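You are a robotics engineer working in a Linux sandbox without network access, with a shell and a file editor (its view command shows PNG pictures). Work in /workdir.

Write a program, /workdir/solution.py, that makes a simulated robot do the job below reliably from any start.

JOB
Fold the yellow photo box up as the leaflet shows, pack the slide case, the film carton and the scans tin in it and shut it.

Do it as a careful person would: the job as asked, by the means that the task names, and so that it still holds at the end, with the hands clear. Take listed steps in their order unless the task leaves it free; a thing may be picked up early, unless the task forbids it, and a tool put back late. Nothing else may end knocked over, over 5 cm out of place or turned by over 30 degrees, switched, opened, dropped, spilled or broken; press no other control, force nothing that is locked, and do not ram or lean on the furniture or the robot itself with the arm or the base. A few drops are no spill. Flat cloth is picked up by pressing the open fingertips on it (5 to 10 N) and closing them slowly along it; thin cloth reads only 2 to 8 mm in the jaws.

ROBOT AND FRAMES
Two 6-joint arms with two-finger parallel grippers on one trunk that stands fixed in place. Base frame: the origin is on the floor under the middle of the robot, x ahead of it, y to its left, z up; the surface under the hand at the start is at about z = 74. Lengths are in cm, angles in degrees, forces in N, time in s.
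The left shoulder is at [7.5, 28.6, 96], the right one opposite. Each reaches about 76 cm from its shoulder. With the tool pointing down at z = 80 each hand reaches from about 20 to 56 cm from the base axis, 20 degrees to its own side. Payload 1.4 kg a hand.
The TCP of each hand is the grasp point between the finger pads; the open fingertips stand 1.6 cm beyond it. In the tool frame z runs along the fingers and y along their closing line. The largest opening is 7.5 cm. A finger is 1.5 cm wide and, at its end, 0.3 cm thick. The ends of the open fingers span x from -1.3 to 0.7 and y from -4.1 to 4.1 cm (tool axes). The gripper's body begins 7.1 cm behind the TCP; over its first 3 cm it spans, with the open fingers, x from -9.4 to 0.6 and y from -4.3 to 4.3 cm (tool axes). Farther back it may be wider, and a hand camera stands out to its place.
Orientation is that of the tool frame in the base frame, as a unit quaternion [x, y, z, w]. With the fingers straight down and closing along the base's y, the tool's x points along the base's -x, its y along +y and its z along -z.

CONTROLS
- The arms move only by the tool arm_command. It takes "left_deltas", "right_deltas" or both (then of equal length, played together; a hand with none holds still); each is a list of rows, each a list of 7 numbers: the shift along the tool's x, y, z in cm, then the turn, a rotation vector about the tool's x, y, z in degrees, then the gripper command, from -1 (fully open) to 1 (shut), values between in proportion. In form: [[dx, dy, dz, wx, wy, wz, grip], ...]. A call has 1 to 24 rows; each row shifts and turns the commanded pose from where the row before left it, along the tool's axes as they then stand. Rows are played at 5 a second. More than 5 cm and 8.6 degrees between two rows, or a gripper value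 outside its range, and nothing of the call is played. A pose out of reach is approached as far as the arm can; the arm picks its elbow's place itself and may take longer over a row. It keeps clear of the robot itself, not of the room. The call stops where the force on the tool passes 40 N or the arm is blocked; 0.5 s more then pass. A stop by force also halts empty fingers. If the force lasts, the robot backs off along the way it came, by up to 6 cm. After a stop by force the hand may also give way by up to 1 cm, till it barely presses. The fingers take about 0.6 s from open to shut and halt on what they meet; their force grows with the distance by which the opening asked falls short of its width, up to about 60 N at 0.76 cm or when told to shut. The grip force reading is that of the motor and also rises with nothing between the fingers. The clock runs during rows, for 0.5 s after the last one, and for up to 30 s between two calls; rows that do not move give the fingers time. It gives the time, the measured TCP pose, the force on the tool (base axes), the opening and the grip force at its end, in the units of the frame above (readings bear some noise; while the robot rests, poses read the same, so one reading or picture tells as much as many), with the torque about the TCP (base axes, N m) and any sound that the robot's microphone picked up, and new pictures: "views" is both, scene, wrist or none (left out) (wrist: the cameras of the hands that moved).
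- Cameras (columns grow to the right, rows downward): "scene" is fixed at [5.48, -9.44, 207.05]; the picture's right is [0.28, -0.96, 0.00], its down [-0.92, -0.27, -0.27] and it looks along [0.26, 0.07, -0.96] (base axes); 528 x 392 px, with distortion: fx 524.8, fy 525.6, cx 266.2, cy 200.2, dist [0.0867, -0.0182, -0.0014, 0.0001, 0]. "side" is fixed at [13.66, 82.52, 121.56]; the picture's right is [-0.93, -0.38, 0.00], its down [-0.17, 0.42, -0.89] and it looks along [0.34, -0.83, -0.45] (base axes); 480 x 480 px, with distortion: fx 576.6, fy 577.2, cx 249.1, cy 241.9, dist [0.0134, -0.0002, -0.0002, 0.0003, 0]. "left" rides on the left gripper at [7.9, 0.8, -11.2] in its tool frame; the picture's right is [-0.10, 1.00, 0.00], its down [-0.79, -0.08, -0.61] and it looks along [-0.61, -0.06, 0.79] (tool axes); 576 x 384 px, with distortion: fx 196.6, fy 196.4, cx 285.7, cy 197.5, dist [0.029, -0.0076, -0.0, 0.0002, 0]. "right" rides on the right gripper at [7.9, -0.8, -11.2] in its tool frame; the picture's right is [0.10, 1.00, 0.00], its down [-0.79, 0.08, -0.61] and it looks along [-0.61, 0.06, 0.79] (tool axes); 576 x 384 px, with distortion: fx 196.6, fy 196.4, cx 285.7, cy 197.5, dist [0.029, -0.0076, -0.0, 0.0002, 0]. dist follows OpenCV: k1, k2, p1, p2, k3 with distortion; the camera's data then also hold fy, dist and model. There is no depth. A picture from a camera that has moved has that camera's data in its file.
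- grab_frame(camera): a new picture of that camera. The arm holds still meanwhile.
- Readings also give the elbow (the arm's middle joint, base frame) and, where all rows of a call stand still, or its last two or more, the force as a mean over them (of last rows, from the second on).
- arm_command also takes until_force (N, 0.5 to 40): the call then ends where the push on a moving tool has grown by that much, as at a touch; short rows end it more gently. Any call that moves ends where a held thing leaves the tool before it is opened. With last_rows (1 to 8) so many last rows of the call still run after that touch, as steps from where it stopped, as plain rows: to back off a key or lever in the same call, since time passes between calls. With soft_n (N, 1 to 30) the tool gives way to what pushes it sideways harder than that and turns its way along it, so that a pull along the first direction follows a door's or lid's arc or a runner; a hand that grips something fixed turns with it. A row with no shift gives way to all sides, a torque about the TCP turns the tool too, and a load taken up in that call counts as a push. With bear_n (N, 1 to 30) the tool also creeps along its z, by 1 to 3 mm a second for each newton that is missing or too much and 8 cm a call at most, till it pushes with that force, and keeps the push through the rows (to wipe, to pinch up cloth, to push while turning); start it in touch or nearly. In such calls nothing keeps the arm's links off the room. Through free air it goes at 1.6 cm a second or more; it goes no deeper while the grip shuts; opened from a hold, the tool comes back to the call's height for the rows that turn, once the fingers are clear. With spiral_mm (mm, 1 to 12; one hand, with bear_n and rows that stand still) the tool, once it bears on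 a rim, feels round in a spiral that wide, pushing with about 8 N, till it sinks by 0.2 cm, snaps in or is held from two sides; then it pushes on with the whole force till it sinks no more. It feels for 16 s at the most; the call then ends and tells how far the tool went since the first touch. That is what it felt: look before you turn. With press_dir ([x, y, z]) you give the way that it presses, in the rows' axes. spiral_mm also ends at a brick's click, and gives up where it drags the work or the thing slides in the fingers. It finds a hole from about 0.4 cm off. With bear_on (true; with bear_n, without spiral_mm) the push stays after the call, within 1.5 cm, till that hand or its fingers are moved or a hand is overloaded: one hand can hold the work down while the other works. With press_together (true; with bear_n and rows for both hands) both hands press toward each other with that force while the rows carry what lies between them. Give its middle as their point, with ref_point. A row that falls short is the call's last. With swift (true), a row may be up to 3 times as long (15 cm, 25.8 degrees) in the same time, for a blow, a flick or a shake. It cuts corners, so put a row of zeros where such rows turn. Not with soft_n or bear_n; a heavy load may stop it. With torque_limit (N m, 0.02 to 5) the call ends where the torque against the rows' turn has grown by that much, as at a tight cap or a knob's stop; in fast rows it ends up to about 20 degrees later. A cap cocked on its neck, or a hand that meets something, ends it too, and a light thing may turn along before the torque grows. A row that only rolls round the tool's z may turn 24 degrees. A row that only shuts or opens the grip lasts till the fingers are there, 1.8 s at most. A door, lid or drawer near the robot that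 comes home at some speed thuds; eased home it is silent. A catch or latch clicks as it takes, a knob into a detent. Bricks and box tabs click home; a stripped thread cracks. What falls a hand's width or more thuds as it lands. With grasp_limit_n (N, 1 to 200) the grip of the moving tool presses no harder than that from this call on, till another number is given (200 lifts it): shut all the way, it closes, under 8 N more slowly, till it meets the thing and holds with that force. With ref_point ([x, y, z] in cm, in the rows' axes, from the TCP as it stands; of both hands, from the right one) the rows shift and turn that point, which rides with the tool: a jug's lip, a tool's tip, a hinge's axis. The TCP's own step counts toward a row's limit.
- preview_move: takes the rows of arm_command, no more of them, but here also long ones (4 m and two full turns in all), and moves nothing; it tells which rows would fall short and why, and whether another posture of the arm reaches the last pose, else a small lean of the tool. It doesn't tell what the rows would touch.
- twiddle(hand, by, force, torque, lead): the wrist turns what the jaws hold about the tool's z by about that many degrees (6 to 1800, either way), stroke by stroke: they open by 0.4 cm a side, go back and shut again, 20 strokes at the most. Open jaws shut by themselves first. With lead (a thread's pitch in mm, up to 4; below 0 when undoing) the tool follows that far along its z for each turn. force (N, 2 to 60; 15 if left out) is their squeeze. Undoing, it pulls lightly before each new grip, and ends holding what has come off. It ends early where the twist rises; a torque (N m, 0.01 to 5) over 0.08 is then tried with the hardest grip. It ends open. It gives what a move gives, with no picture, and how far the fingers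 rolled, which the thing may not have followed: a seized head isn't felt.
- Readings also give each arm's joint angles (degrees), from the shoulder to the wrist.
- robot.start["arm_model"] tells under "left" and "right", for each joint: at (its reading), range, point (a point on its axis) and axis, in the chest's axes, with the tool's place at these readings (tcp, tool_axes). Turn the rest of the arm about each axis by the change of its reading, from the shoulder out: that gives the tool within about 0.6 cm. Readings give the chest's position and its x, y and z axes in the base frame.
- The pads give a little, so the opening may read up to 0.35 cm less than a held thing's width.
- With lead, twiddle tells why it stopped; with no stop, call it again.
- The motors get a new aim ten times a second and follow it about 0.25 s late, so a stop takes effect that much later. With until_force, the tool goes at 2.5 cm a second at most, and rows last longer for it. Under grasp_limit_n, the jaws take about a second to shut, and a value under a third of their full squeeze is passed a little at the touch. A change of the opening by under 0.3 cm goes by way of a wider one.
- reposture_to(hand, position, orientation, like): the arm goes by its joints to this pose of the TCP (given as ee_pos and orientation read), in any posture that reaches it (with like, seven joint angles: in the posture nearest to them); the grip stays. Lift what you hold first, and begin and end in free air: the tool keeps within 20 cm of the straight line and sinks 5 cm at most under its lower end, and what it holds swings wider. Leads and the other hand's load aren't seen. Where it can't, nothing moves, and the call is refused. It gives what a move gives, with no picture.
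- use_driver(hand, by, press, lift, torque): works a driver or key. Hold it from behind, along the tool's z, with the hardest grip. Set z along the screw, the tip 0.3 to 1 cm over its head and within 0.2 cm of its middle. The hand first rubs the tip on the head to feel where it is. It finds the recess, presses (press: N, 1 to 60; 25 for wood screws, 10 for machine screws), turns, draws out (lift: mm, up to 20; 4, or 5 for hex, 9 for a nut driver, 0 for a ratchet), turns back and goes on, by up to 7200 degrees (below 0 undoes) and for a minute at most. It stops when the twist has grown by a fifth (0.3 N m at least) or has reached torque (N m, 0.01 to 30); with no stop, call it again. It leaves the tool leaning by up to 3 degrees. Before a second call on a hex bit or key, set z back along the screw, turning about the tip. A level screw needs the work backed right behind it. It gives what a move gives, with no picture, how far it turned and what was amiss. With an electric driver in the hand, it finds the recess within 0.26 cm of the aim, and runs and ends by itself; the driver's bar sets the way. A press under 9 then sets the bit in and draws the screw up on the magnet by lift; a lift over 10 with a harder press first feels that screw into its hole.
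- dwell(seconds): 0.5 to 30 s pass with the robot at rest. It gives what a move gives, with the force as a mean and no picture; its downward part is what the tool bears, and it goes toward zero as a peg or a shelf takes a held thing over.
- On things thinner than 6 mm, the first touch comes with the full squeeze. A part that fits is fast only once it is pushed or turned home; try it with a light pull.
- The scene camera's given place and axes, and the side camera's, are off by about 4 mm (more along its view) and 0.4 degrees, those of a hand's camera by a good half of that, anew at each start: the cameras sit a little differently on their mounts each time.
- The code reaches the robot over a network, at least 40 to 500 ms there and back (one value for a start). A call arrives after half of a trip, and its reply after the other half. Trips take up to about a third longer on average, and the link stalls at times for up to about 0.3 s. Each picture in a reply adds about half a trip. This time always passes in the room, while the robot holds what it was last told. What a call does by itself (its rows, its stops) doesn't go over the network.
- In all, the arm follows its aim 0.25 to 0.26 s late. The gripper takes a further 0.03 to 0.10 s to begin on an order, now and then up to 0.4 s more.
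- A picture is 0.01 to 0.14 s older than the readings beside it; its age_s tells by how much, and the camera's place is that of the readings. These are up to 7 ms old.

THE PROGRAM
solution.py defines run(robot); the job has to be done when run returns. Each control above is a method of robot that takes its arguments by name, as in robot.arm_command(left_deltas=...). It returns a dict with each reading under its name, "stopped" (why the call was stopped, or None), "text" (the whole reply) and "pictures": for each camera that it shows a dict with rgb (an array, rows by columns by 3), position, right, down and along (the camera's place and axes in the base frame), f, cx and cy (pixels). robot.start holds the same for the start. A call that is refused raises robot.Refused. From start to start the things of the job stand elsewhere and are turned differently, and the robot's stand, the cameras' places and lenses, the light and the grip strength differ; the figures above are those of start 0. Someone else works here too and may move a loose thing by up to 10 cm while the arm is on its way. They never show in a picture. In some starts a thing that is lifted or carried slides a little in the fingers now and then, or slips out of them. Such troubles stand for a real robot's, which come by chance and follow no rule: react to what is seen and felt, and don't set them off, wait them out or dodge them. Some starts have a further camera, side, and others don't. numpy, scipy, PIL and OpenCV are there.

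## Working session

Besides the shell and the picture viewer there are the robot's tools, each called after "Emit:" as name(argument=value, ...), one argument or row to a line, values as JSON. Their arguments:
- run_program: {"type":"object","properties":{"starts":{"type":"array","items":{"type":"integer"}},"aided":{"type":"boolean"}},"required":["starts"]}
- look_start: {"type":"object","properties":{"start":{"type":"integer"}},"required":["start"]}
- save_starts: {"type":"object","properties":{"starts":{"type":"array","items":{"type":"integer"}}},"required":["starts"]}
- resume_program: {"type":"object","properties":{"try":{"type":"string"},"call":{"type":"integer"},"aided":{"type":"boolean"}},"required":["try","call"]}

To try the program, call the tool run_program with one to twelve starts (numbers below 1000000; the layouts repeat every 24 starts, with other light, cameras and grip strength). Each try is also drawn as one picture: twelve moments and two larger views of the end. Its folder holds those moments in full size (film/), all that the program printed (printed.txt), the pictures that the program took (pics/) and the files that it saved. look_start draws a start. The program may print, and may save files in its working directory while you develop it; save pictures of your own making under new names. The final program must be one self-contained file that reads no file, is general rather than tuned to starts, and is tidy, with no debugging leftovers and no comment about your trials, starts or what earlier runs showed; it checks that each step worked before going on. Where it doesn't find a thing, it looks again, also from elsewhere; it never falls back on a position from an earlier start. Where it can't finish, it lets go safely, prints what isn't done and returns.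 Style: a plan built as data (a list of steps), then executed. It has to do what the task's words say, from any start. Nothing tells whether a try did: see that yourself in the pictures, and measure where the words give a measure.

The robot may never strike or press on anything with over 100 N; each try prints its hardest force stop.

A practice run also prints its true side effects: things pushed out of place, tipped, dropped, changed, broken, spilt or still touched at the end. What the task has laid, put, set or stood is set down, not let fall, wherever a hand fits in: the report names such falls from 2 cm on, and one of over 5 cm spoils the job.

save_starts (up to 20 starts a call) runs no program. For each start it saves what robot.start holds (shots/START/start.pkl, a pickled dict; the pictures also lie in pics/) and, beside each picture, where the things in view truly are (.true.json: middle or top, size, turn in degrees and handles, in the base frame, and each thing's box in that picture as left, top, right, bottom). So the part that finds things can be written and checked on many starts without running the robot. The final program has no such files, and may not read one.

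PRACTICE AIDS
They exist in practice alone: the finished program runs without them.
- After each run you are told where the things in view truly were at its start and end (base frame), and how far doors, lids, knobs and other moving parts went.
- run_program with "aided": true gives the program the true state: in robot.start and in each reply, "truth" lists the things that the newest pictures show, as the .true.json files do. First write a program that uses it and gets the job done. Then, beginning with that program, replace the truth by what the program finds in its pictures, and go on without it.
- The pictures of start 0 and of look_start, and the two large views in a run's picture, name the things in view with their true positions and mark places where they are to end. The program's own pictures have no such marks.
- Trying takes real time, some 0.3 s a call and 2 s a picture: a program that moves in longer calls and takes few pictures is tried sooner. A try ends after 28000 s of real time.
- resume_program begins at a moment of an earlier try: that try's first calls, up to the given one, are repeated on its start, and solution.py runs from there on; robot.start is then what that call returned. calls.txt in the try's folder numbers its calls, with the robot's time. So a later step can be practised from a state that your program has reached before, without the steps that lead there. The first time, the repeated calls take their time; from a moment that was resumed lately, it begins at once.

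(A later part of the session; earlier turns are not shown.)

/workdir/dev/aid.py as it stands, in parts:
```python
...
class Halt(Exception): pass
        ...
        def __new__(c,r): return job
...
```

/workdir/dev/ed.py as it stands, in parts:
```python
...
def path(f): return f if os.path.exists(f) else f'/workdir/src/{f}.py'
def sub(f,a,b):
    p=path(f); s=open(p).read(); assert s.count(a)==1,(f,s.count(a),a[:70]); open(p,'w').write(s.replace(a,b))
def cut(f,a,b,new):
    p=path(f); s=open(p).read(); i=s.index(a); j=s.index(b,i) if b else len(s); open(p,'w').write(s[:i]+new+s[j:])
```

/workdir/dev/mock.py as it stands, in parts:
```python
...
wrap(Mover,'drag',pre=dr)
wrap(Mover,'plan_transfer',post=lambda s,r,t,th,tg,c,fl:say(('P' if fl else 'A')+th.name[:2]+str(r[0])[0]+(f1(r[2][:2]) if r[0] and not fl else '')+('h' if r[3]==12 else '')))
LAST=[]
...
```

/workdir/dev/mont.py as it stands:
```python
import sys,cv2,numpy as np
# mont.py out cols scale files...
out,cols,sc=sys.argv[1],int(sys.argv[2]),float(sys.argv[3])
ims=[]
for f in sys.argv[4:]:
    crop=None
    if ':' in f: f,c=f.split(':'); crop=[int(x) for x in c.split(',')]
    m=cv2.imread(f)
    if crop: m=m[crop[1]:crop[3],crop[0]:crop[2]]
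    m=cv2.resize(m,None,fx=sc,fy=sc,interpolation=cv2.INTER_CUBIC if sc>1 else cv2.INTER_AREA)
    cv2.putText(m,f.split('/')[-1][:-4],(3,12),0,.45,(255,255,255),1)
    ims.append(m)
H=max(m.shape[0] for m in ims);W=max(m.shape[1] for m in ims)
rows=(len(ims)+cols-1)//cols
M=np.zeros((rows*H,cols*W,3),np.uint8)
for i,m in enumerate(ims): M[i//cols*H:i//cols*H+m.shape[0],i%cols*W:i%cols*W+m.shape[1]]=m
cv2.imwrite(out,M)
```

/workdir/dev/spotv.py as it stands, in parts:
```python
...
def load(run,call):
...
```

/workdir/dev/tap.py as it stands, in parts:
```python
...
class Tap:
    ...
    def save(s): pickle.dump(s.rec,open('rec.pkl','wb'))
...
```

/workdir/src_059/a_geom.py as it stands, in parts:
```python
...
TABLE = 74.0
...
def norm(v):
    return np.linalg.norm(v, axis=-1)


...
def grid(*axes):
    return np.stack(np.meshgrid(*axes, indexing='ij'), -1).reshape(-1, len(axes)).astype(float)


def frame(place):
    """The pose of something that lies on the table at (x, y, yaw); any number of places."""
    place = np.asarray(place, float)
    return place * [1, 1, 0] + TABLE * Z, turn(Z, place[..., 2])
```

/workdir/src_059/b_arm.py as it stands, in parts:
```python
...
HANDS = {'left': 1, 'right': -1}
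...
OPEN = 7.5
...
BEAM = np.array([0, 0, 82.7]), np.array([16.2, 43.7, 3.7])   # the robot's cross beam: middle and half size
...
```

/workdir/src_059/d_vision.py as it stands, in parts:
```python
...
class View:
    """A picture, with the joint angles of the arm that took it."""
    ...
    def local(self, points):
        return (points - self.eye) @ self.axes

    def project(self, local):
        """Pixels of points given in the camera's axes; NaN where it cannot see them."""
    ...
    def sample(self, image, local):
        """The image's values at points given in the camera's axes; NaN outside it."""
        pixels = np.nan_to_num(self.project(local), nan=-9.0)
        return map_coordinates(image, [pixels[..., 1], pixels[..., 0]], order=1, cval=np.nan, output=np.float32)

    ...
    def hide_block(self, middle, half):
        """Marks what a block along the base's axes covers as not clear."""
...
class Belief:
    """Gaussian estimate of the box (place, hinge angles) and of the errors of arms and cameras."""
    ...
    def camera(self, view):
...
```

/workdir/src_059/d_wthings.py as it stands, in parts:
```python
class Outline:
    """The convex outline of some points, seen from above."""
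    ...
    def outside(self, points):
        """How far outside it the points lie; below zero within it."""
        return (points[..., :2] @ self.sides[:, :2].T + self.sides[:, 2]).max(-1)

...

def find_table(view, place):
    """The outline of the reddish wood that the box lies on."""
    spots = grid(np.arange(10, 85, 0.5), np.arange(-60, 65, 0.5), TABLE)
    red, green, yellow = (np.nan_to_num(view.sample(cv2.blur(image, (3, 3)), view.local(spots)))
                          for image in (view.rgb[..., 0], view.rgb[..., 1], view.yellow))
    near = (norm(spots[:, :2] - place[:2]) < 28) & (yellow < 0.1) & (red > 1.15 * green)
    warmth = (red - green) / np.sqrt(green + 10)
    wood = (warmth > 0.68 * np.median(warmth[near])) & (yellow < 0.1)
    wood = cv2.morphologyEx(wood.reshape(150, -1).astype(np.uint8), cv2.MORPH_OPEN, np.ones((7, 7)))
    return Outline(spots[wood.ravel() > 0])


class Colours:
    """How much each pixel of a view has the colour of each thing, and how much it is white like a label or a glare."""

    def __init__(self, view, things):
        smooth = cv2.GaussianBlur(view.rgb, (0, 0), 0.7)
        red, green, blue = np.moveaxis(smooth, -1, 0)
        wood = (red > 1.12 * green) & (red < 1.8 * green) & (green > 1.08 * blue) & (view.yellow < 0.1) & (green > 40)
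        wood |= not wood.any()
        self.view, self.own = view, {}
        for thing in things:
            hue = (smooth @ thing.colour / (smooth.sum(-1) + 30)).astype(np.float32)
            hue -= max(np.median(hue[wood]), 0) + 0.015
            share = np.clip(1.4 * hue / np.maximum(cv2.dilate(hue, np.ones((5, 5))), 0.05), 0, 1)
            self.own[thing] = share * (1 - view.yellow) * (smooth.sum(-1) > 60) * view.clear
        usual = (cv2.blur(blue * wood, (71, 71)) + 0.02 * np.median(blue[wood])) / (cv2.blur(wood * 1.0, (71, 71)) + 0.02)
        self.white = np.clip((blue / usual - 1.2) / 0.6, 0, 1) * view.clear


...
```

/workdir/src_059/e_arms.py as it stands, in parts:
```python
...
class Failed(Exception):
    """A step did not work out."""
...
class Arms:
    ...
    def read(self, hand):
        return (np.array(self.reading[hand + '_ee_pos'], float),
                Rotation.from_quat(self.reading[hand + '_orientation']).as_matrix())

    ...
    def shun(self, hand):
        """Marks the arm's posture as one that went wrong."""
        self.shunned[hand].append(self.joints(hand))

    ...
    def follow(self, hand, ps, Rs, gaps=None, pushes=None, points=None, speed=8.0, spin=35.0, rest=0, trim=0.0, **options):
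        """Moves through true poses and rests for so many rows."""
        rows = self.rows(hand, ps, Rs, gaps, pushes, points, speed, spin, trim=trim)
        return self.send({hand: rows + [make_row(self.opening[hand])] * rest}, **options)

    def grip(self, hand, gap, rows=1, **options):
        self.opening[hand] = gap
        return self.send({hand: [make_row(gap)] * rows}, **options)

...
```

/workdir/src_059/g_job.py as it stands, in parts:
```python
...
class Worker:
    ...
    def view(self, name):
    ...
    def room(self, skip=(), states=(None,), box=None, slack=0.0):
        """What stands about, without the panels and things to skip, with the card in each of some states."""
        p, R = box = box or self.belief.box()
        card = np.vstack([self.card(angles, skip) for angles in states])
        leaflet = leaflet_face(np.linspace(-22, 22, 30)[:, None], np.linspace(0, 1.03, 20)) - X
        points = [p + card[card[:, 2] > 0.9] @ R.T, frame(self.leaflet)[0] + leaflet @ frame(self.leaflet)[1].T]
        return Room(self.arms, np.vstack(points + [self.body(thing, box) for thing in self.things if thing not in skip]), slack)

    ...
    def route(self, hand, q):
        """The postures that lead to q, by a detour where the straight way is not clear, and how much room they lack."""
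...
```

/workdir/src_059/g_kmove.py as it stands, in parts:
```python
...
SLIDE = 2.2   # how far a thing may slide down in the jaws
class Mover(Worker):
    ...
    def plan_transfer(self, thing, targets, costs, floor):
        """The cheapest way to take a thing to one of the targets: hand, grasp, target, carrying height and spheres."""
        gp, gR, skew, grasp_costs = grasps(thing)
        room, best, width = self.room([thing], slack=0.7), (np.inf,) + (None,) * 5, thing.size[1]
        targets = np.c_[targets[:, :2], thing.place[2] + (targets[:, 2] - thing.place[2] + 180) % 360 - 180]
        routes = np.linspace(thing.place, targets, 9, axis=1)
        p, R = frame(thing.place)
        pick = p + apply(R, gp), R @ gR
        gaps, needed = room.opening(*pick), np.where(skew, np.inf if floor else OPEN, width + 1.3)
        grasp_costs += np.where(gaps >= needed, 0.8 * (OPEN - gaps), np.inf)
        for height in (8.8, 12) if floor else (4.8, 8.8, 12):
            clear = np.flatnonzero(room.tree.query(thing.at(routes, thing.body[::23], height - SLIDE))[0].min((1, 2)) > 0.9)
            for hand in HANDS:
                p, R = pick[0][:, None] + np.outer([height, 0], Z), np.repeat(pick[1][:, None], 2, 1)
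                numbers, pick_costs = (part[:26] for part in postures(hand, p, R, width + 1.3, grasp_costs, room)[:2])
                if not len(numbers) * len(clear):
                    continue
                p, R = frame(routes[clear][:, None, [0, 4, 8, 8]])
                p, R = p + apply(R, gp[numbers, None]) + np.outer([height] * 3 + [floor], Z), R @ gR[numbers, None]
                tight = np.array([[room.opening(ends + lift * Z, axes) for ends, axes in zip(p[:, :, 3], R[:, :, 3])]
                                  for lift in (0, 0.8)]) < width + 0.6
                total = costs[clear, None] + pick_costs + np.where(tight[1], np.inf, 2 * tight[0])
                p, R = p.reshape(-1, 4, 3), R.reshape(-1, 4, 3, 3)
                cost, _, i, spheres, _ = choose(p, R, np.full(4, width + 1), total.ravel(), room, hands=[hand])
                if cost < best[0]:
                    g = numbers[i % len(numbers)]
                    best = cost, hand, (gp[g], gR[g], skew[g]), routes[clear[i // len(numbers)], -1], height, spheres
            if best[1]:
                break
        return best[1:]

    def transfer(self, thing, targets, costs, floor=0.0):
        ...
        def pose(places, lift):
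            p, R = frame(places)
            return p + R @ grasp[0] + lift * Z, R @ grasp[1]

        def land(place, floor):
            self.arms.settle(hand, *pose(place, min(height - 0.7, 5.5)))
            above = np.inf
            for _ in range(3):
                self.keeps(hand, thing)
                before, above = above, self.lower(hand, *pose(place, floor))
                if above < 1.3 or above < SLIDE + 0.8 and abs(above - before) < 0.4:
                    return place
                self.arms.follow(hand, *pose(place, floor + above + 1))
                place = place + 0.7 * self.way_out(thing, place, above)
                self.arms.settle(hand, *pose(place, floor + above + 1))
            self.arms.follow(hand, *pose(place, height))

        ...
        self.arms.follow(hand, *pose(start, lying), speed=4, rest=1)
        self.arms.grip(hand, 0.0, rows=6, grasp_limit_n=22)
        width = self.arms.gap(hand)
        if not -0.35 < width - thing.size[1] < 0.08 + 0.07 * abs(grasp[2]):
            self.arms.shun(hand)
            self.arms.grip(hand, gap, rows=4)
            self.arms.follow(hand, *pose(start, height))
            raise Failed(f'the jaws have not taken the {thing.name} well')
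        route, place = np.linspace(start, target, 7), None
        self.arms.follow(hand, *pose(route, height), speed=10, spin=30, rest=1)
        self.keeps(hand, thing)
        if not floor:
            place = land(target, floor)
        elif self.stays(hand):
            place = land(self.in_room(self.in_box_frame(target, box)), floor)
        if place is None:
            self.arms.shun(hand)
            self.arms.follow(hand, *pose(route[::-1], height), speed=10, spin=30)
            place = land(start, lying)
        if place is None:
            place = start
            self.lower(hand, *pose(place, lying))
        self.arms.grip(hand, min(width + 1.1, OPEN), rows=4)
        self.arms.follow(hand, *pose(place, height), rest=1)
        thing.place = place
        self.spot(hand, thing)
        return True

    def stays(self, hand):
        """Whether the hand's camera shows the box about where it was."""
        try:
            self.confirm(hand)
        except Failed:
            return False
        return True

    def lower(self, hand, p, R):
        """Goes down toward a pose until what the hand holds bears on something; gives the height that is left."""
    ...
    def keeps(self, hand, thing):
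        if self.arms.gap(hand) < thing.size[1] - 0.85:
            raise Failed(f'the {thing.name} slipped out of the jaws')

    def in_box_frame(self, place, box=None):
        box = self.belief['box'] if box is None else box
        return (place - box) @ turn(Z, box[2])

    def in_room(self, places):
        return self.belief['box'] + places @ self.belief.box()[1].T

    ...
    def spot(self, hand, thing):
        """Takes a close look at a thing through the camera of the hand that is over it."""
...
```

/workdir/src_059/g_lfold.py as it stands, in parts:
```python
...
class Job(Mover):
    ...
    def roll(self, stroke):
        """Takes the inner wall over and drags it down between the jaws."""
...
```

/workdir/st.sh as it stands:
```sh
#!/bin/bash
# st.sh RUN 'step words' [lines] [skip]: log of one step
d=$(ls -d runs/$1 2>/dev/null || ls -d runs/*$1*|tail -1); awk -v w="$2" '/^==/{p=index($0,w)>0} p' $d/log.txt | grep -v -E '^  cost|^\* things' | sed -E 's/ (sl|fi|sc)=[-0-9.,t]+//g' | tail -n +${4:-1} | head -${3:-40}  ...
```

```bash
cd /workdir; W=170 ./st.sh 059_start138 'pack the slide' 140 | sed -n 18,50p;  W=170 ./st.sh 059_start138 'shut the lid' 140 | tail -36; grep -B3 -A3 RECOVER runs/059_start100/log.txt | cut -c1-200
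```

```text
* spot sl[54.0 15.8 90.0]e[0.2 -0.1 0.0] fi[60.6 -21.4 1.4]e[0.3 0.1 0.4] sc[54.7 -15.2 0.0]e[0.2 -0.1 -2.0]
* pack slide case left [-3.6 0.3 90.0] 8.8 tilt 16 skew 0
478 l [17.8 9.5 9.3] F[6 -2 -0] g7.5 BW=40 B=32.7,0.5,-22
* spot sl[54.0 15.9 90.0]e[0.2 -0.0 0.0] fi[60.6 -21.4 1.4]e[0.3 0.1 0.4] sc[54.7 -15.2 0.0]e[0.2 -0.1 -2.0]
480 l [17.8 9.6 3.3] F[-1 -1 1] g7.5 BW=36 LID=-1 B=32.3,-0.1,-18
481 l [18.0 9.5 0.7] F[-4 1 0] g7.5 
482 l [18.1 9.5 0.6] F[-1 0 1] g5.5
483 l [-3.5 0.7 9.3] F[2 -2 -2] g5.5 BW=37 B=29.2,-0.4,2
485 l [18.1 9.8 9.4] F[-5 0 -0] g5.5
486 l [17.9 9.7 6.3] F[0 -1 1] g5.5
487 l [17.9 9.7 0.5] F[-2 1 6] g5.5
488 l [17.8 9.7 0.1] F[5 -0 6] g6.5
489 l [17.8 9.8 9.6] F[3 -2 0] g6.5 
* spot sl[54.2 16.2 90.0]e[0.2 0.1 1.0] fi[60.6 -21.4 1.4]e[0.3 0.1 0.4] sc[54.7 -15.2 0.0]e[0.2 -0.1 -2.0]
* pack slide case left [3.6 0.3 -90.0] 8.8 tilt 0 skew 0
492 l [17.8 9.5 9.1] F[4 -1 1] g7.5 
* spot sl[54.3 16.2 90.0]e[0.3 0.1 1.0] fi[60.6 -21.4 1.4]e[0.3 0.1 0.4] sc[54.7 -15.2 0.0]e[0.2 -0.1 -2.0]
494 l [18.1 9.5 3.1] F[-1 0 2] g7.5 
495 l [18.1 9.5 0.5] F[0 0 1] g7.5 
496 l [18.0 9.6 0.3] F[4 -2 2] g5.5
497 l [9.1 4.1 9.0] F[5 -3 -1] g5.5
498 l [3.7 0.6 9.2] F[3 -2 -1] g5.5
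500 l [13.8 7.1 9.2] F[2 -1 -0] g5.5
501 l [18.0 9.5 9.0] F[6 -1 -0] g5.5
502 l [18.1 9.5 6.1] F[-0 0 1] g5.5
503 l [18.0 9.4 0.1] F[-4 2 5] g5.5
504 l [18.1 9.5 -0.1] F[-5 2 3] g6.5 
505 l [18.0 9.5 9.2] F[-0 -1 -2] g6.5 
* spot sl[54.2 16.1 90.0]e[0.2 -0.0 0.0] fi[60.6 -21.4 1.4]e[0.3 0.1 0.4] sc[54.7 -15.2 0.0]e[0.2 -0.1 -2.0]
* pack slide case left [-3.6 0.3 -90.0] 8.8 tilt 0 skew 0
508 l [17.9 9.4 9.1] F[5 -1 0] g7.5 
* spot sl[54.2 16.0 90.0]e[0.2 -0.1 0.0] fi[60.6 -21.4 1.4]e[0.3 0.1 0.4] sc[54.7 -15.2 0.0]e[0.2 -0.1 -2.0]
510 l [18.1 9.5 3.2] F[0 0 1] g7.5 
617 l a-0.0 I[-4.0 8.2] r-38 F[-1 2 4] g0.0 / [-0.1 -8.3 4.1][-0 -2 1] LID=56
618 r [-0.2 -12.4 12.0] F[-0 -0 -2] g0.0 / [0.0 3.7 8.2][-2 2 4]
619 look right moved [0.0 0.1 0.1] err [0.0 -0.2 0.9] 392 WT:74>74(89) IW:96>96(90) LFE:97>97(90) RFE:96>96(90) RBE:84>84(90) 
620 l a0.0 I[-4.4 7.9] r-38 F[-1 3 3] g0.0 / [-0.4 -12.5 11.8][1 1 -1] LID=61 B=36.9,3.7,2
621 look right moved [-0.0 -0.2 -0.2] err [-0.1 -0.3 0.7] 303 WT:74>74(89) IW:96>96(90) LFE:97>97(90) RFE:96>96(90) RBE:84>84(90) 
* ajar lift 0.06
622 r [-0.3 -9.0 9.8] F[0 -0 2] g0.0 / [0.0 3.5 7.9][-2 1 2] LID=62 FLAP=58
623 r [-0.2 -5.6 8.2] F[-2 -5 1] g0.0 / [0.0 3.4 7.8][-1 2 5] FLAP=117
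624 l a-0.0 I[-4.5 7.3] r-38 F[-2 4 7] g0.0 / [-0.3 -5.8 7.1][0 -3 1] LID=70 FLAP=124
625 l a-0.0 I[-4.6 6.7] r-38 F[0 4 7] g0.0 / [-0.2 -6.8 6.4][0 -4 1] LID=79 FLAP=108 B=36.9,3.6,2
626 l a0.1 I[-4.5 5.7] r-38 F[-3 1 6] g0.0 / [-0.3 -9.6 6.5][2 0 -2] BW=88 LID=94 FLAP=86 B=36.9,3.7,2
627 r [-0.2 -12.7 11.8] F[0 -0 -1] g0.0 / [0.1 3.1 5.7][-2 -1 6] LS=90 FLAP=85
* decide True BW=89 LID=91 FLAP=88 
629 l a0.0 I[-5.1 5.7] r-40 F[1 0 8] g0.0 / [-0.3 -12.7 11.9][0 0 -1] LID=95
630 l a-0.0 I[-5.0 5.6] r-40 F[0 -0 8] g0.0 / [-0.3 -12.7 11.9][1 1 -1] 
631 l a-0.0 I[-4.9 5.6] r-39 F[2 0 9] g0.0 / [-0.3 -12.7 11.9][0 0 -1] 
632 l a-0.0 I[-4.9 5.6] r-39 F[1 -0 10] g0.0 / [-0.2 -12.8 12.0][1 0 0] IW=91 RW=95
633 l a-0.2 I[-4.6 6.5] r-37 F[2 -0 -3] g0.0 / [-0.2 -12.8 12.0][1 -1 -0] 
634 l a-0.0 I[-1.7 12.1] r-37 F[0 0 -2] g0.0 / [-0.2 -12.8 12.0][-0 -1 -0] 
637 l a-9.7 I[31.8 21.2] r14 F[0 1 -1] g0.0 
* decide True BW=90 LID=91 FLAP=50 
* RECOVER ['the lid does not stay shut']
640 look scene moved [0.3 -0.0 0.4] err [0.3 -0.1 0.8] 480 FW:87>94(90) WT:74>75(89) IW:95>96(91) LID:91>99(95) FLAP:50>64(85) LFE:97>97(90) RFE:96>96(90) RBE:84>84(90) 
643 l [-10.0 39.4 21.2] F[0 -0 -0] g0.0 
* decide True BW=89 LID=99 FLAP=66 
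  stance left [  0.  16.   5. 270.] 
647 l a-0.2 I[-4.9 11.2] r-37 F[-3 1 0] g0.0 
648 look left moved [0.1 -0.1 -0.0] err [0.2 -0.3 0.5] 174 WT:75>75(89) IW:95>96(91) FLAP:66>66(85) LFE:97>97(90) RFE:96>96(90) RBE:83>83(90) 
649 l a-0.1 I[-4.6 5.4] r-38 F[-0 4 12] g0.0 BW=90 LID=92 FLAP=88
650 l a-0.1 I[-4.6 5.4] r-38 F[-2 3 9] g0.0 B=36.9,3.6,2
651 l a-0.1 I[-4.6 5.4] r-38 F[-1 3 11] g0.0 
652 l a-0.1 I[-4.6 5.4] r-39 F[1 2 10] g0.0
653 l a-0.0 I[-4.5 6.5] r-37 F[2 -1 -2] g0.0 BW=88 LID=94 FLAP=85
654 l a-0.1 I[-1.7 11.9] r-38 F[1 -0 -2] g0.0 
657 l a-10.2 I[32.3 21.1] r2 F[-1 0 -1] g0.0 
* decide True BW=87 LID=94 FLAP=88 
518 r [28.9 -16.7 2.3] F[1 -0 2] g7.5 
519 r [29.0 -16.6 2.3] F[3 1 1] g3.8 fi=70.7,-16.5,75.9,176
520 r [1.7 -29.9 6.6] F[1 -0 1] g1.1 !stopped in row 22 (right hand): the held thing left the tool; the commanded pose is now the measured one fi=47.8,-23.4,75.9,-162
* RECOVER ['the film carton slipped out of the jaws']
521 r [1.7 -29.9 6.6] F[0 1 0] g3.1 
522 r [2.0 -29.9 14.7] F[1 0 -1] g3.1 
524 look scene moved [-0.1 0.2 -0.7] err [-0.1 0.2 -0.3] 509 FW:90>84(90) WT:73>73(78) LBE:89>84(90) RS:90>95(89) 
```

```bash
cd /workdir; W=170 ./st.sh 059_start138 'pack the slide' 140 | sed -n 1,20p; grep '^\* place\|^\* carried\|^\* aside\|^\* box' runs/059_start138/log.txt; sed -n '/^ARM_SHAPE/,/^def trunk_gap/p' src/b_arm.py; sed -n '/^def postures/,/^class /p' src/e_arms.py src/f_plan.py | head -70
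```

```text
== pack the slide case call 455 t=776 LS=89 RS=89 LFE=90 RFE=90 LBE=93 RBE=86 FW=90 WT=89 IW=90 BW=37 FLAP=55 LW=92 RW=96
* pack slide case None None None None
* aside slide case left [54.0 16.0 90.0] 4.8 tilt 16 skew 0
461 l [-5.8 38.7 5.8] F[0 0 1] g7.5 
* spot sl[29.6 44.3 0.0]e[-0.2 0.1 1.0] fi[60.6 -21.4 1.4]e[0.3 0.1 0.4] sc[54.7 -15.2 0.0]e[0.2 -0.1 -2.0]
463 l [-5.6 39.0 3.3] F[0 0 2] g7.5 
464 l [-5.7 39.0 3.2] F[1 1 2] g7.5 
465 l [-5.7 39.1 0.8] F[-1 -1 1] g7.5 
466 l [-5.6 39.1 0.7] F[-0 -1 2] g5.5
467 l [15.0 13.0 5.7] F[-4 1 1] g5.5 BW=43 LID=0 B=34.5,2.1,-16
468 l [18.0 9.2 5.6] F[-0 -1 -0] g5.5 BW=42 B=33.1,0.3,-27
469 l [18.0 9.2 5.0] F[1 0 0] g5.5 BW=40 B=32.7,0.0,-28
470 l [17.7 9.3 4.6] F[4 -1 -2] g5.5
471 l [18.0 9.4 4.9] F[1 -1 -1] g5.5
472 l [17.8 9.2 0.5] F[-3 -0 6] g5.5
473 l [17.7 9.2 0.2] F[-4 1 1] g6.5
474 l [17.7 9.2 5.4] F[2 -0 -2] g6.5 BW=42
* spot sl[54.0 15.8 90.0]e[0.2 -0.1 0.0] fi[60.6 -21.4 1.4]e[0.3 0.1 0.4] sc[54.7 -15.2 0.0]e[0.2 -0.1 -2.0]
* pack slide case left [-3.6 0.3 90.0] 8.8 tilt 16 skew 0
478 l [17.8 9.5 9.3] F[6 -2 -0] g7.5 BW=40 B=32.7,0.5,-22
* box [40.9 17.6 36.1] leaflet [66.3 15.7 -6.2] edge [55, 24, 24] 4s
* place [38 4 0] 12s
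* aside slide case left [58.0 20.0 -60.0] 8.8 tilt 40 skew 0
* aside film carton right [60.0 -22.0 0.0] 8.8 tilt 40 skew 0
* carried [38.7 4.0 0.5]
* place [46 2 15] 2s
* aside slide case left [30.0 42.0 60.0] 4.8 tilt 16 skew 0
* carried [45.8 1.8 15.1]
* place [37 6 0] 1s
* aside slide case left [30.0 44.0 0.0] 4.8 tilt 0 skew 0
* carried [36.9 6.1 -0.3]
* aside slide case left [54.0 16.0 90.0] 4.8 tilt 16 skew 0
* place [37 4 0] 3s
* carried [36.7 3.6 2.7]
ARM_SHAPE = spheres_along([
    (0, (-3, 0, -22), (0, 0, -2), 3.7), (0, (0.6, -1.8, 0.7), (0.6, 1.8, 0.7), 3.2),
    (1, (-7.5, 0, 0.8), (-3, 0, 0.4), 2.8), (1, (-7.3, 0, -2.3), (1.4, 0, -2.9), 2.8),
    (2, (-4.4, 0, -18.1), (-4.4, 0, -12), 2.9), (2, (-8.6, -3.9, -8.5), (-8.6, 3.9, -8.5), 1.1),
    (2, (-0.6, -4.0, -8.0), (-0.6, 4.0, -8.0), 1.1), (2, (-5.9, -3.7, -8.4), (-3.3, -3.7, -8.4), 1.1),
    (2, (-5.9, 3.7, -8.4), (-3.3, 3.7, -8.4), 1.1), (2, (2, 0, -12.2), (6, 0, -12.2), 0.9),
    (2, (8.6, -0.5, -12.1), (8.6, 0.5, -12.1), 1.7), (3, (0, 0, -14), (0, 0, 0), 4.5)], 3.0)
# One finger, from its pad's face outward.
FINGER_SHAPE = spheres_along([
    (2, (0.2, 0.25, 1.3), (0.4, 2.3, -6.4), 0.3), (2, (-0.6, 0.25, 1.2), (-9.3, 2.3, -6.2), 0.3),
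    (2, (-2.5, 0.3, -0.5), (-9.2, 0.3, -6.2), 0.3), (2, (0.4, 0.3, -1), (0.4, 0.3, -6.4), 0.3)], 1.4)
RADII = np.r_[ARM_SHAPE[:, 4], FINGER_SHAPE[:, 4], FINGER_SHAPE[:, 4]]


def arm_spheres(hand, q, gap):
    """Centres of the spheres that stand for the arm; RADII gives their sizes."""
    points, _, frames = chain(hand, q)
    parts = []
    for link, (point, frame) in enumerate(((3, 2), (4, 3), (6, 5), (2, 1))):
        parts.append(points[..., point, None, :] + ARM_SHAPE[ARM_SHAPE[:, 0] == link, 1:4] @ transposed(frames[frame]))
    finger = FINGER_SHAPE[:, 1:4] + np.asarray(gap)[..., None, None] / 2 * Y
    for mirror in (1, -1):
        parts.append(points[..., 6, None, :] + (finger * [1, mirror, 1]) @ transposed(frames[5]))
    return np.concatenate(parts, -2)


BEAM = np.array([0, 0, 82.7]), np.array([16.2, 43.7, 3.7])   # the robot's cross beam: middle and half size


def trunk_gap(spheres):
def postures(hand, p, R, gaps, costs, room):
    """Of several ways through poses, those that the hand can take, the cheapest first: numbers, costs and spheres."""
    q = joints_for(hand, p, R)[0]
    cost = np.where((abs(np.diff(q, axis=1)) < 120).all((1, 2)), costs + room.arms.unease(hand, p, R), np.inf)
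    fit = np.argsort(cost)[:min(np.isfinite(cost).sum(), 4000 // p.shape[1])]
    if not len(fit):
        return fit, cost[fit], None
    spheres = arm_spheres(hand, q[fit], gaps)
    clear = room.gap(spheres).min(1)
    cost = cost[fit] + np.where(clear > 0.5, np.maximum(2 - clear, 0) ** 2, np.inf)
    order = np.argsort(cost)[:np.isfinite(cost).sum()]
    return fit[order], cost[order], spheres[order]


def choose(p, R, gaps, costs, room, holds=None, hands=HANDS):
    """Picks a hand and one of several ways through poses; holds gives the other hand's postures to hold the card.

    Gives (cost, hand, which way, the working arm's spheres, which hold).
    """
    best = (np.inf, None, None, None, None)
    for hand in hands:
        numbers, cost, spheres = postures(hand, p, R, gaps, costs, room)
        grips = None
        for k, i in enumerate(numbers[:14]):
            if cost[k] >= best[0]:
                break
            if holds is None:
                best = (cost[k], hand, i, spheres[k], None)
                break
            grips = grips or holds(OTHER[hand])
            way_in = joints_for(hand, p[i, 0] + 3 * Z, R[i, 0])[0] - np.outer([9, 20, 34], np.eye(6)[0])
            swept = np.vstack([spheres[k, ::-1 - len(gaps) // 9], arm_spheres(hand, way_in, gaps[0])])
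            hopeful = np.flatnonzero(cost[k] + grips[1][:900] < best[0])
            for which in (slice(0, None, 9), slice(2, None, 4), slice(None)):
                if len(hopeful):
                    clear = arms_gap(grips[2][hopeful, 0], swept, which)
                    total = cost[k] + grips[1][hopeful] + np.where(clear > 3, np.maximum(5 - clear, 0) ** 2 / 2, np.inf)
                    order = np.argsort(total)[:min((total < best[0]).sum(), 900 if which.start == 0 else 120)]
                    hopeful, total = hopeful[order], total[order]
            if len(hopeful):
                best = (total[0], hand, i, spheres[k], grips[0][hopeful[0]])
    return best


class Holds:
```

```bash
cd /workdir; python3 - <<'E'
import sys; sys.path.insert(0,'dev')
from ed import sub,cut
f='src/g_kmove.py'
sub(f,"routes = np.linspace(thing.place, targets, 9, axis=1)","routes = np.linspace(thing.place, targets, 21, axis=1)")
cut(f,"        for height in (8.8, 12) if floor","            for hand in HANDS:\n                p, R = pick","""        for height in (8.8, 12, 20) if floor else (4.8, 8.8, 12, 20):
            tall = cKDTree(room.tree.data[room.tree.data[:, 2] > TABLE + height - SLIDE - 0.6, :2])
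            clear = np.flatnonzero(tall.query(routes[..., :2])[0].min(1) > norm(thing.size[:2]) / 2 + 0.8)
""")
sub(f,"frame(routes[clear][:, None, [0, 4, 8, 8]])","frame(routes[clear][:, None, [0, 5, 10, 15, 20, 20]])")
sub(f,"np.outer([height] * 3 + [floor], Z)","np.outer([height] * 5 + [floor], Z)")
sub(f,"zip(p[:, :, 3], R[:, :, 3])","zip(p[:, :, -1], R[:, :, -1])")
sub(f,"p.reshape(-1, 4, 3), R.reshape(-1, 4, 3, 3)","p.reshape(-1, 6, 3), R.reshape(-1, 6, 3, 3)")
sub(f,"np.full(4, width + 1)","np.full(6, width + 1)")
cut(f,"        route, place = np.linspace(start, target, 7), None","    def stays(self, hand):","""        route, place = np.linspace(start, target, 7), None
        self.arms.follow(hand, *pose(route, height), speed=10, spin=30, rest=1)
        self.keeps(hand, thing)
        if not floor:
            place = land(target, floor)
        elif self.stays(hand):
            place = land(self.in_room(self.in_box_frame(target, box)), floor)
        if place is not None:
            release(place)
            return True
        self.arms.shun(hand)
        self.arms.follow(hand, *pose(route[::-1], height), speed=10, spin=30)
        place = land(start, lying)
        if place is None:
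            place = start
            self.lower(hand, *pose(place, lying))
        release(place)
        raise Failed(f'the {thing.name} had to be put back')

""")
sub(f,"""        for _ in range(3):
            hand, grasp, target""","""        def release(place):
            self.arms.grip(hand, min(width + 1.1, OPEN), rows=4)
            self.arms.follow(hand, *pose(place, height), rest=1)
            thing.place = place
            self.spot(hand, thing)

        for _ in range(3):
            hand, grasp, target""")
E
sed -i "s/('h' if r\[3\]==12 else '')/({4.8:'',8.8:'' if fl else 'm',12:'h',20:'H',None:''}[r[3]])/" dev/mock.py; time W=330 dev/mockall.sh | grep -v '^$' | sed 's/<[a-zA-Z ]*\[/[/g'
```

```text
#0 [34 6 -9] [40 4 -5] 10s Aslr[34 -30] c [46 2 15] c [37 6 0] c Pslr Pfir Pscr OK calls 434 sim 854 cpu 26 
#1 [43 8 -19] [38 4 -5] 7s c [38 14 -20] c [38 6 0] c Pslr Pfir Pscr OK calls 427 sim 856 cpu 20 
#2 [40 16 10] [36 8 0] 13s Aslr[52 -16]m Afir[38 -18] Ascr[60 -18]m c Afir[50 -6]m Pslr Pfir Pscr OK calls 460 sim 912 cpu 31 
#3 [40 -0 -16] [44 4 15] 4s Ascr[36 -32] c [37 6 -5] 5s c [50 2 20] c [37 6 0] c Pslr PfiN Afir[40 -22] Pfir Pscr OK calls 453 sim 898 cpu 22 
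#4 [46 7 -10] [43 4 -10] Ascr[56 -28] DRAG box [-3 -3 0] c [50 8 25] c [44 -2 -15] Aslr[50 -38] Ascr[42 -30] c [54 -6 15] c [44 4 -10] c Pslr PfiN Afir[46 -20] Pfir Pscr OK calls sim 976 cpu 19 
#5 [41 11 -24] [38 4 0] 13s Aslr[30 -42] c Pslr Pfir Pscr OK calls 413 sim 823 cpu 23 
#6 [30 -4 17] [34 0 15] Aslr[48 -38] DRAG box [4 4 -0] c[34 0 17] [38 20 5] 7s c [36 8 0] c Pslr Pfir PscN Ascr[40 -26] Pscr OK calls 443 sim 880 cpu 28 
#7 [45 19 -4] [43 18 -5] Aslr[36 -26] Afil[40 -16] DRAG box [-2 -1 -0] c[43 18 -4] [38 4 0] 7s Afir[50 -28] Ascr[26 -26] c Pslr Pfir Pscr OK calls 447 sim 888 cpu 20 
#8 [47 21 12] [49 10 25] Afir[38 -26] Ascr[48 -30] c [43 0 -15] 4s c [52 0 15] c [43 4 -10] c PslN AslN DRAG slide [-8 -3 0] Aslr[48 -18] Pslr Pfir Pscr OK calls 471 sim 947 cpu 20 
#9 [43 6 -11] [37 4 0] 9s Aslr[30 -30] c Pslr Pfir Pscr OK calls 416 sim 830 cpu 19 
#10 [27 9 25] [38 -2 5] 7s Aslr[38 -36] Afir[26 -32] Ascr[50 -32] c [32 6 -5] c Pslr Pfir Pscr OK calls 439 sim 875 cpu 20 
#11 [48 17 -1] [44 16 0] DRAG box [-3 -1 0] c[44 16 -1] [44 6 15] 5s c [37 6 -5] 5s c [38 14 -20] c [37 6 0] c PslN AslN DRAG slide [-8 -3 0] Aslr[40 -16] Pslr Pfir Pscr OK calls 460 sim 919 cpu 24 
#12 [41 12 -12] [36 8 0] 8s Aslr[34 -28] c Pslr Pfir Pscr OK calls sim 851 cpu 21 
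#13 [36 14 22] [34 8 5] 7s Afir[40 -26] Ascr[52 -28] c [32 4 -5] c Pslr Pfir Pscr OK calls sim 848 cpu 22 
#14 [35 21 19] [37 4 0] 11s Aslr[38 -30] Afir[50 -28] c Pslr Pfir Pscr OK calls 416 sim 823 cpu 23 
#15 [48 2 12] [42 2 0] 7s Afir[52 -22] c [43 0 -15] Ascr[42 -34] c [52 0 15] c [43 4 -10] c Pslr Pfir Pscr OK calls 455 sim 909 cpu 18 
#16 [39 22 17] [36 6 -5] 11s Aslr[36 -28] Afir[48 -28] Ascr[26 -22] c Pslr Pfir Pscr OK calls 442 sim 870 cpu 22 
#17 [33 4 -7] [38 4 -5] 7s Aslr[40 -36] c [37 6 5] c Pslr Pfir Pscr OK calls 430 sim 849 cpu 19 
#18 [40 18 36] [38 4 0] 12s Aslr[38 -28] Afir[50 -28] c Pslr Pfir Pscr OK calls 417 sim 829 cpu 22 
#19 [32 26 -20] [40 2 0] 7s Aslr[36 -28] Afir[24 -28] Ascr[48 -30] c [37 6 0] c Pslr Pfir Pscr OK calls 441 sim 877 cpu 20 
#20 [28 12 0] [38 2 5] 6s Aslr[34 -32] Afir[46 -30] Ascr[24 -26] c [36 8 0] c Pslr Pfir Pscr OK calls sim 868 cpu 19 
#21 [36 9 19] [36 8 0] 7s c Pslr Pfir Pscl OK calls 412 sim 816 cpu 17 
#22 [26 21 33] [40 -2 10] 7s Asll[56 12]m Ascr[56 -16] c [31 4 0] c [38 -4 10] c [36 -4 -20] Asll[60 10] c PslN Asll[58 10] PsllH Pfir Pscr [32 6 0] c OK calls 483 sim 960 cpu 21 
#23 [32 -1 14] [38 4 -5] 8s c [37 6 5] c Pslr Pfir Pscr OK calls sim 826 cpu 19 
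real	4m24.166s
user	8m11.653s
sys	0m24.050s
```

```bash
cd /workdir; for f in runs/05[2-9]*_start*/log.txt; do s=$(echo $f | sed 's/.*start\([0-9]*\).*/\1/'); echo "$((s%24)) $s $(grep -m1 '^\* box' $f | sed 's/.*edge//; s/ [0-9]*s$//')"; done | sort -n | awk '{k=$1; $1=""; a[k]=a[k]" |"$0} END{for(i=0;i<24;i++) print i,a[i]}'; ls runs/059_start138/pics | grep scene.png | head -3
```

```text
0  | 120 [23, 23, 23] | 48 [23, 23, 23]
1  | 121 [28, 28, 28] | 49 [27, 27, 27]
2  | 50 [18, 18, 18] | 98 [0, 18, 18]
3  | 51 [28, 28, 28] | 99 [28, 28, 28]
4  | 100 [33, 33, 33] | 100 [33, 33, 33] | 52 [33, 33, 33]
5  | 125 [23, 23, 23] | 53 [23, 23, 23]
6  | 102 [22, 19, 16] | 78 [20, 18, 16]
7  | 103 [23, 23, 23] | 127 [24, 24, 24] | 79 [22, 22, 22]
8  | 104 [33, 33, 33] | 56 [33, 33, 37]
9  | 129 [23, 23, 23] | 81 [23, 23, 23]
10  | 106 [13, 13, 13] | 82 [13, 13, 14]
11  | 107 [27, 27, 27] | 83 [27, 27, 27]
12  | 132 [17, 17, 17] | 60 [18, 18, 18]
13  | 109 [23, 18, 17] | 133 [18, 16, 15] | 61 [24, 20, 16]
14  | 134 [18, 18, 18]
15  | 135 [32, 32, 32] | 63 [33, 33, 33]
16  | 136 [17, 17, 17] | 88 [17, 17, 17]
17  | 113 [18, 18, 18] | 89 [20, 18, 18]
18  | 138 [55, 24, 24] | 90 [23, 23, 23]
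19  | 115 [15, 14, 13] | 115 [15, 14, 13] | 91 [16, 14, 12]
20  | 116 [21, 19, 19] | 92 [18, 18, 18]
21  | 141 [18, 18, 20] | 69 [18, 18, 18]
22  | 118 [43, 18, 21] | 142 [42, 17, 11] | 166 [41, 16, 20] | 70 [41, 25, 22] | 94
23  | 119 [18, 18, 18] | 95 [19, 19, 18]
000_scene.png
005_scene.png
006_scene.png
```

```bash
cd /workdir; python3 dev/mont.py /tmp/m1.png 3 1 runs/059_start138/pics/005_scene.png runs/053_start90/pics/005_scene.png runs/058_start98/pics/005_scene.png
```

```text
(no output)
```

View /tmp/m1.png

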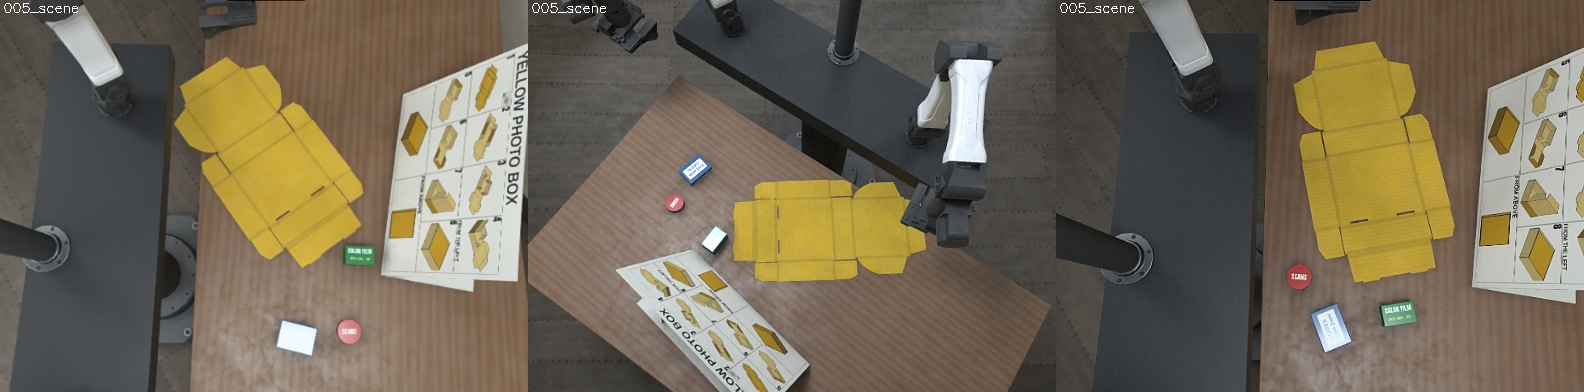

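```bash
cd /workdir; cat > /tmp/tab.py <<'E'
import sys,glob,pickle,json
sys.path.insert(0,'.')
exec(''.join(open(f).read() for f in sorted(glob.glob('src/[a-h]_*.py'))))
from PIL import Image
def woods(view,place):
    spots = grid(np.arange(10, 85, 0.5), np.arange(-60, 65, 0.5), TABLE)
    red, green, yellow = (np.nan_to_num(view.sample(cv2.blur(image, (3, 3)), view.local(spots)))
                          for image in (view.rgb[..., 0], view.rgb[..., 1], view.yellow))
    near = (norm(spots[:, :2] - place[:2]) < 28) & (yellow < 0.1) & (red > 1.15 * green)
    warmth = (red - green) / np.sqrt(green + 10)
    usual=np.median(warmth[near])
    out=[]
    for wood in ((warmth > 0.68 * usual), (warmth > np.where(green > np.median(green[near]), 0.4, 0.68) * usual)):
        wood = cv2.morphologyEx((wood & (yellow < 0.1)).reshape(150, -1).astype(np.uint8), cv2.MORPH_OPEN, np.ones((7, 7)))
        out.append(spots[wood.ravel()>0])
    return out
res=[]
for d in sorted(glob.glob('runs/05[2-9]*_start*')):
    try: rec=pickle.load(open(d+'/rec.pkl','rb'))
    except Exception: continue
    n=next((i for i,((nm,k),r) in enumerate(rec) if nm=='grab_frame' and k['camera']=='scene'),None)
    if n is None or n>8: continue
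    pic=dict(rec[n][1]['pictures']['scene']); pic['rgb']=np.array(Image.open(f'{d}/pics/{n:03d}_scene.png').convert('RGB'))
    st=dict(rec[0][1]); 
    B=Belief.__new__(Belief); B.__dict__.update(pickle.load(open(f'{d}/view_{n}.pkl','rb'))[0])
    v=View('scene',pic,B.mounts['scene']); v.eye,v.axes=B.camera(v); v.hide_block(BEAM[0],BEAM[1]+.5)
    t=rec[0][1]['truth']; t=t['things'] if isinstance(t,dict) else t
    b=[x for x in t if x['name']=='yellow photo box'][0]['centre']
    w=woods(v,np.array(b)); H=[ConvexHull(x[:,:2]) for x in w]
    im=pic['rgb'].copy()
    for x,h,c in zip(w,H,((0,0,255),(0,255,0))):
        P=x[h.vertices]; P=np.vstack([np.linspace(a,b,8) for a,b in zip(P,np.roll(P,-1,0))])
        px=v.project(v.local(P)); px=px[np.isfinite(px).all(1)]; cv2.polylines(im,[px.astype(np.int32)],True,c,1)
    res.append((H[1].volume-H[0].volume,d,im))
res.sort(key=lambda r:-r[0]); print([(int(a),d[9:]) for a,d,_ in res[:24]],len(res))
ims=[r[2] for r in res[:12]]
Image.fromarray(np.vstack([np.hstack(ims[i:i+4]) for i in (0,4,8)])).resize((1584,882)).save('/tmp/m2.png')
E
python3 /tmp/tab.py
```

```text
[(1258, 'start136'), (913, 'start70'), (886, 'start91'), (623, 'start48'), (264, 'start98'), (210, 'start138'), (183, 'start78'), (123, 'start102'), (66, 'start109'), (64, 'start116'), (53, 'start94'), (45, 'start103'), (43, 'start69'), (42, 'start89'), (35, 'start113'), (29, 'start132'), (22, 'start82'), (19, 'start129'), (18, 'start79'), (11, 'start60'), (10, 'start95'), (10, 'start49'), (10, 'start142'), (6, 'start120')] 54
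```

View /tmp/m2.png

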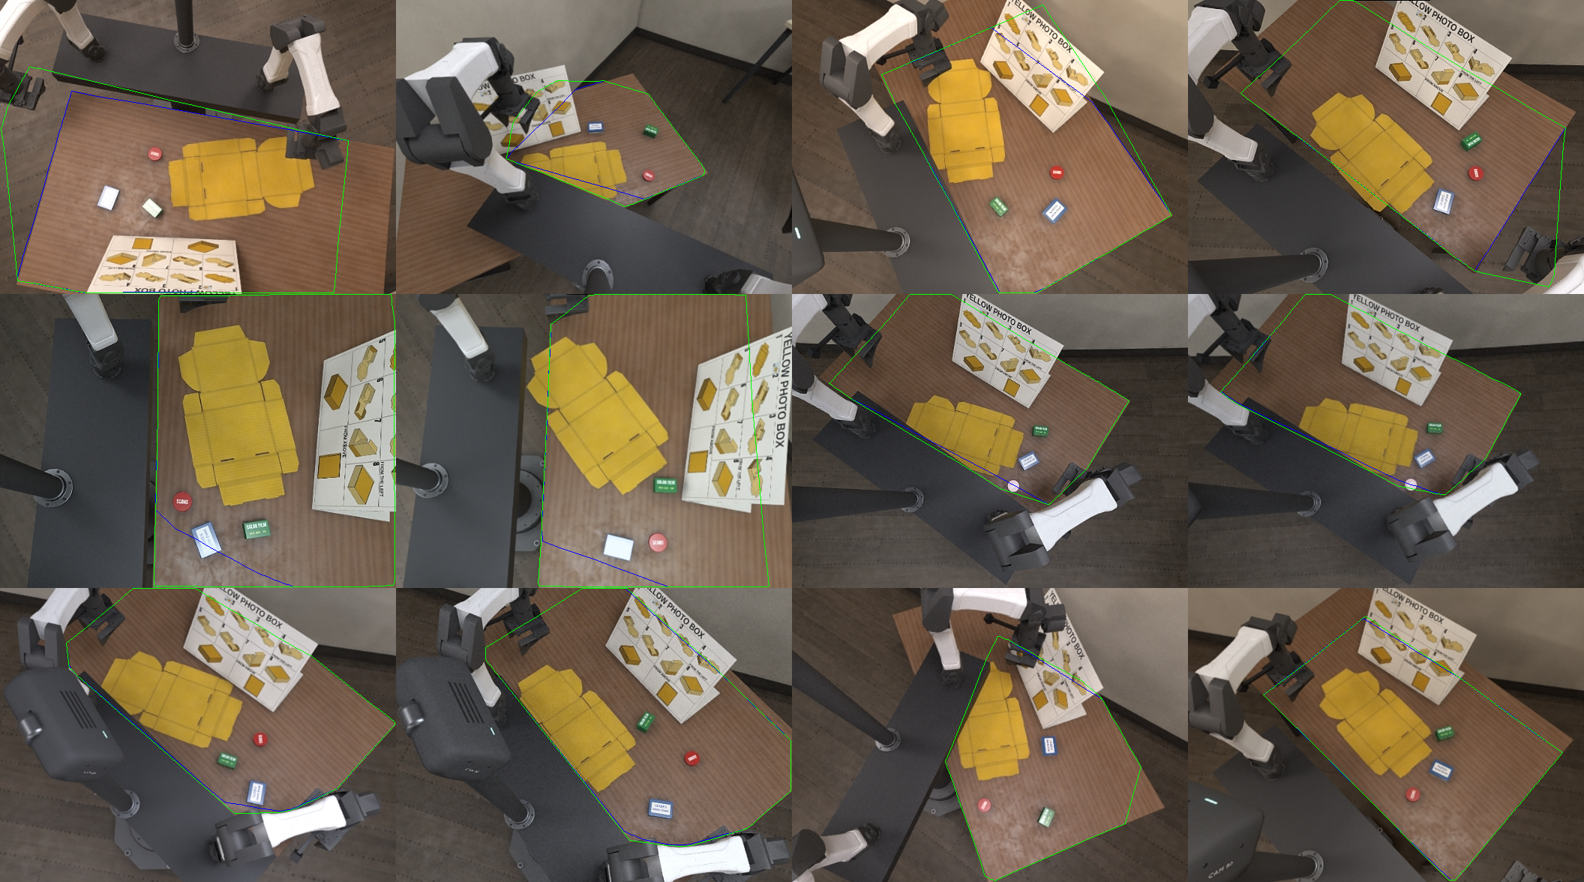

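```bash
cd /workdir; python3 - <<'E'
import sys; sys.path.insert(0,'dev')
from ed import sub,cut
f='src/d_wthings.py'
cut(f,'def find_table(view, place):','class Colours:','''def find_table(view, place):
    """The outline of the reddish wood that the box lies on, with the glare on it."""
    def patches(wood):
        wood = (wood & (yellow < 0.1)).reshape(150, -1).astype(np.uint8)
        return spots[cv2.morphologyEx(wood, cv2.MORPH_OPEN, np.ones((7, 7))).ravel() > 0]

    spots = grid(np.arange(10, 85, 0.5), np.arange(-60, 65, 0.5), TABLE)
    red, green, yellow = (np.nan_to_num(view.sample(cv2.blur(image, (3, 3)), view.local(spots)))
                          for image in (view.rgb[..., 0], view.rgb[..., 1], view.yellow))
    near = (norm(spots[:, :2] - place[:2]) < 28) & (yellow < 0.1) & (red > 1.15 * green)
    warmth = (red - green) / np.sqrt(green + 10)
    warmth /= np.median(warmth[near])
    plain = patches(warmth > 0.68)
    glare = (green > np.median(green[near])) & ((spots >= plain.min(0)) & (spots <= plain.max(0))).all(1)
    return Outline(patches(warmth > np.where(glare, 0.4, 0.68)))


''')
s=open('/tmp/tab.py').read()
s=s.replace("    return out\n","    O=find_table(view,place); out[1]=spots[O.outside(spots)<0.01]\n    return out\n")
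open('/tmp/tab.py','w').write(s)
E
python3 /tmp/tab.py
```

```text
[(264, 'start98'), (207, 'start138'), (184, 'start78'), (167, 'start70'), (102, 'start102'), (67, 'start109'), (65, 'start116'), (54, 'start91'), (54, 'start94'), (45, 'start103'), (43, 'start69'), (42, 'start89'), (36, 'start113'), (26, 'start136'), (20, 'start129'), (19, 'start79'), (12, 'start60'), (11, 'start49'), (11, 'start95'), (11, 'start82'), (8, 'start142'), (6, 'start120'), (5, 'start61'), (5, 'start166')] 54
```

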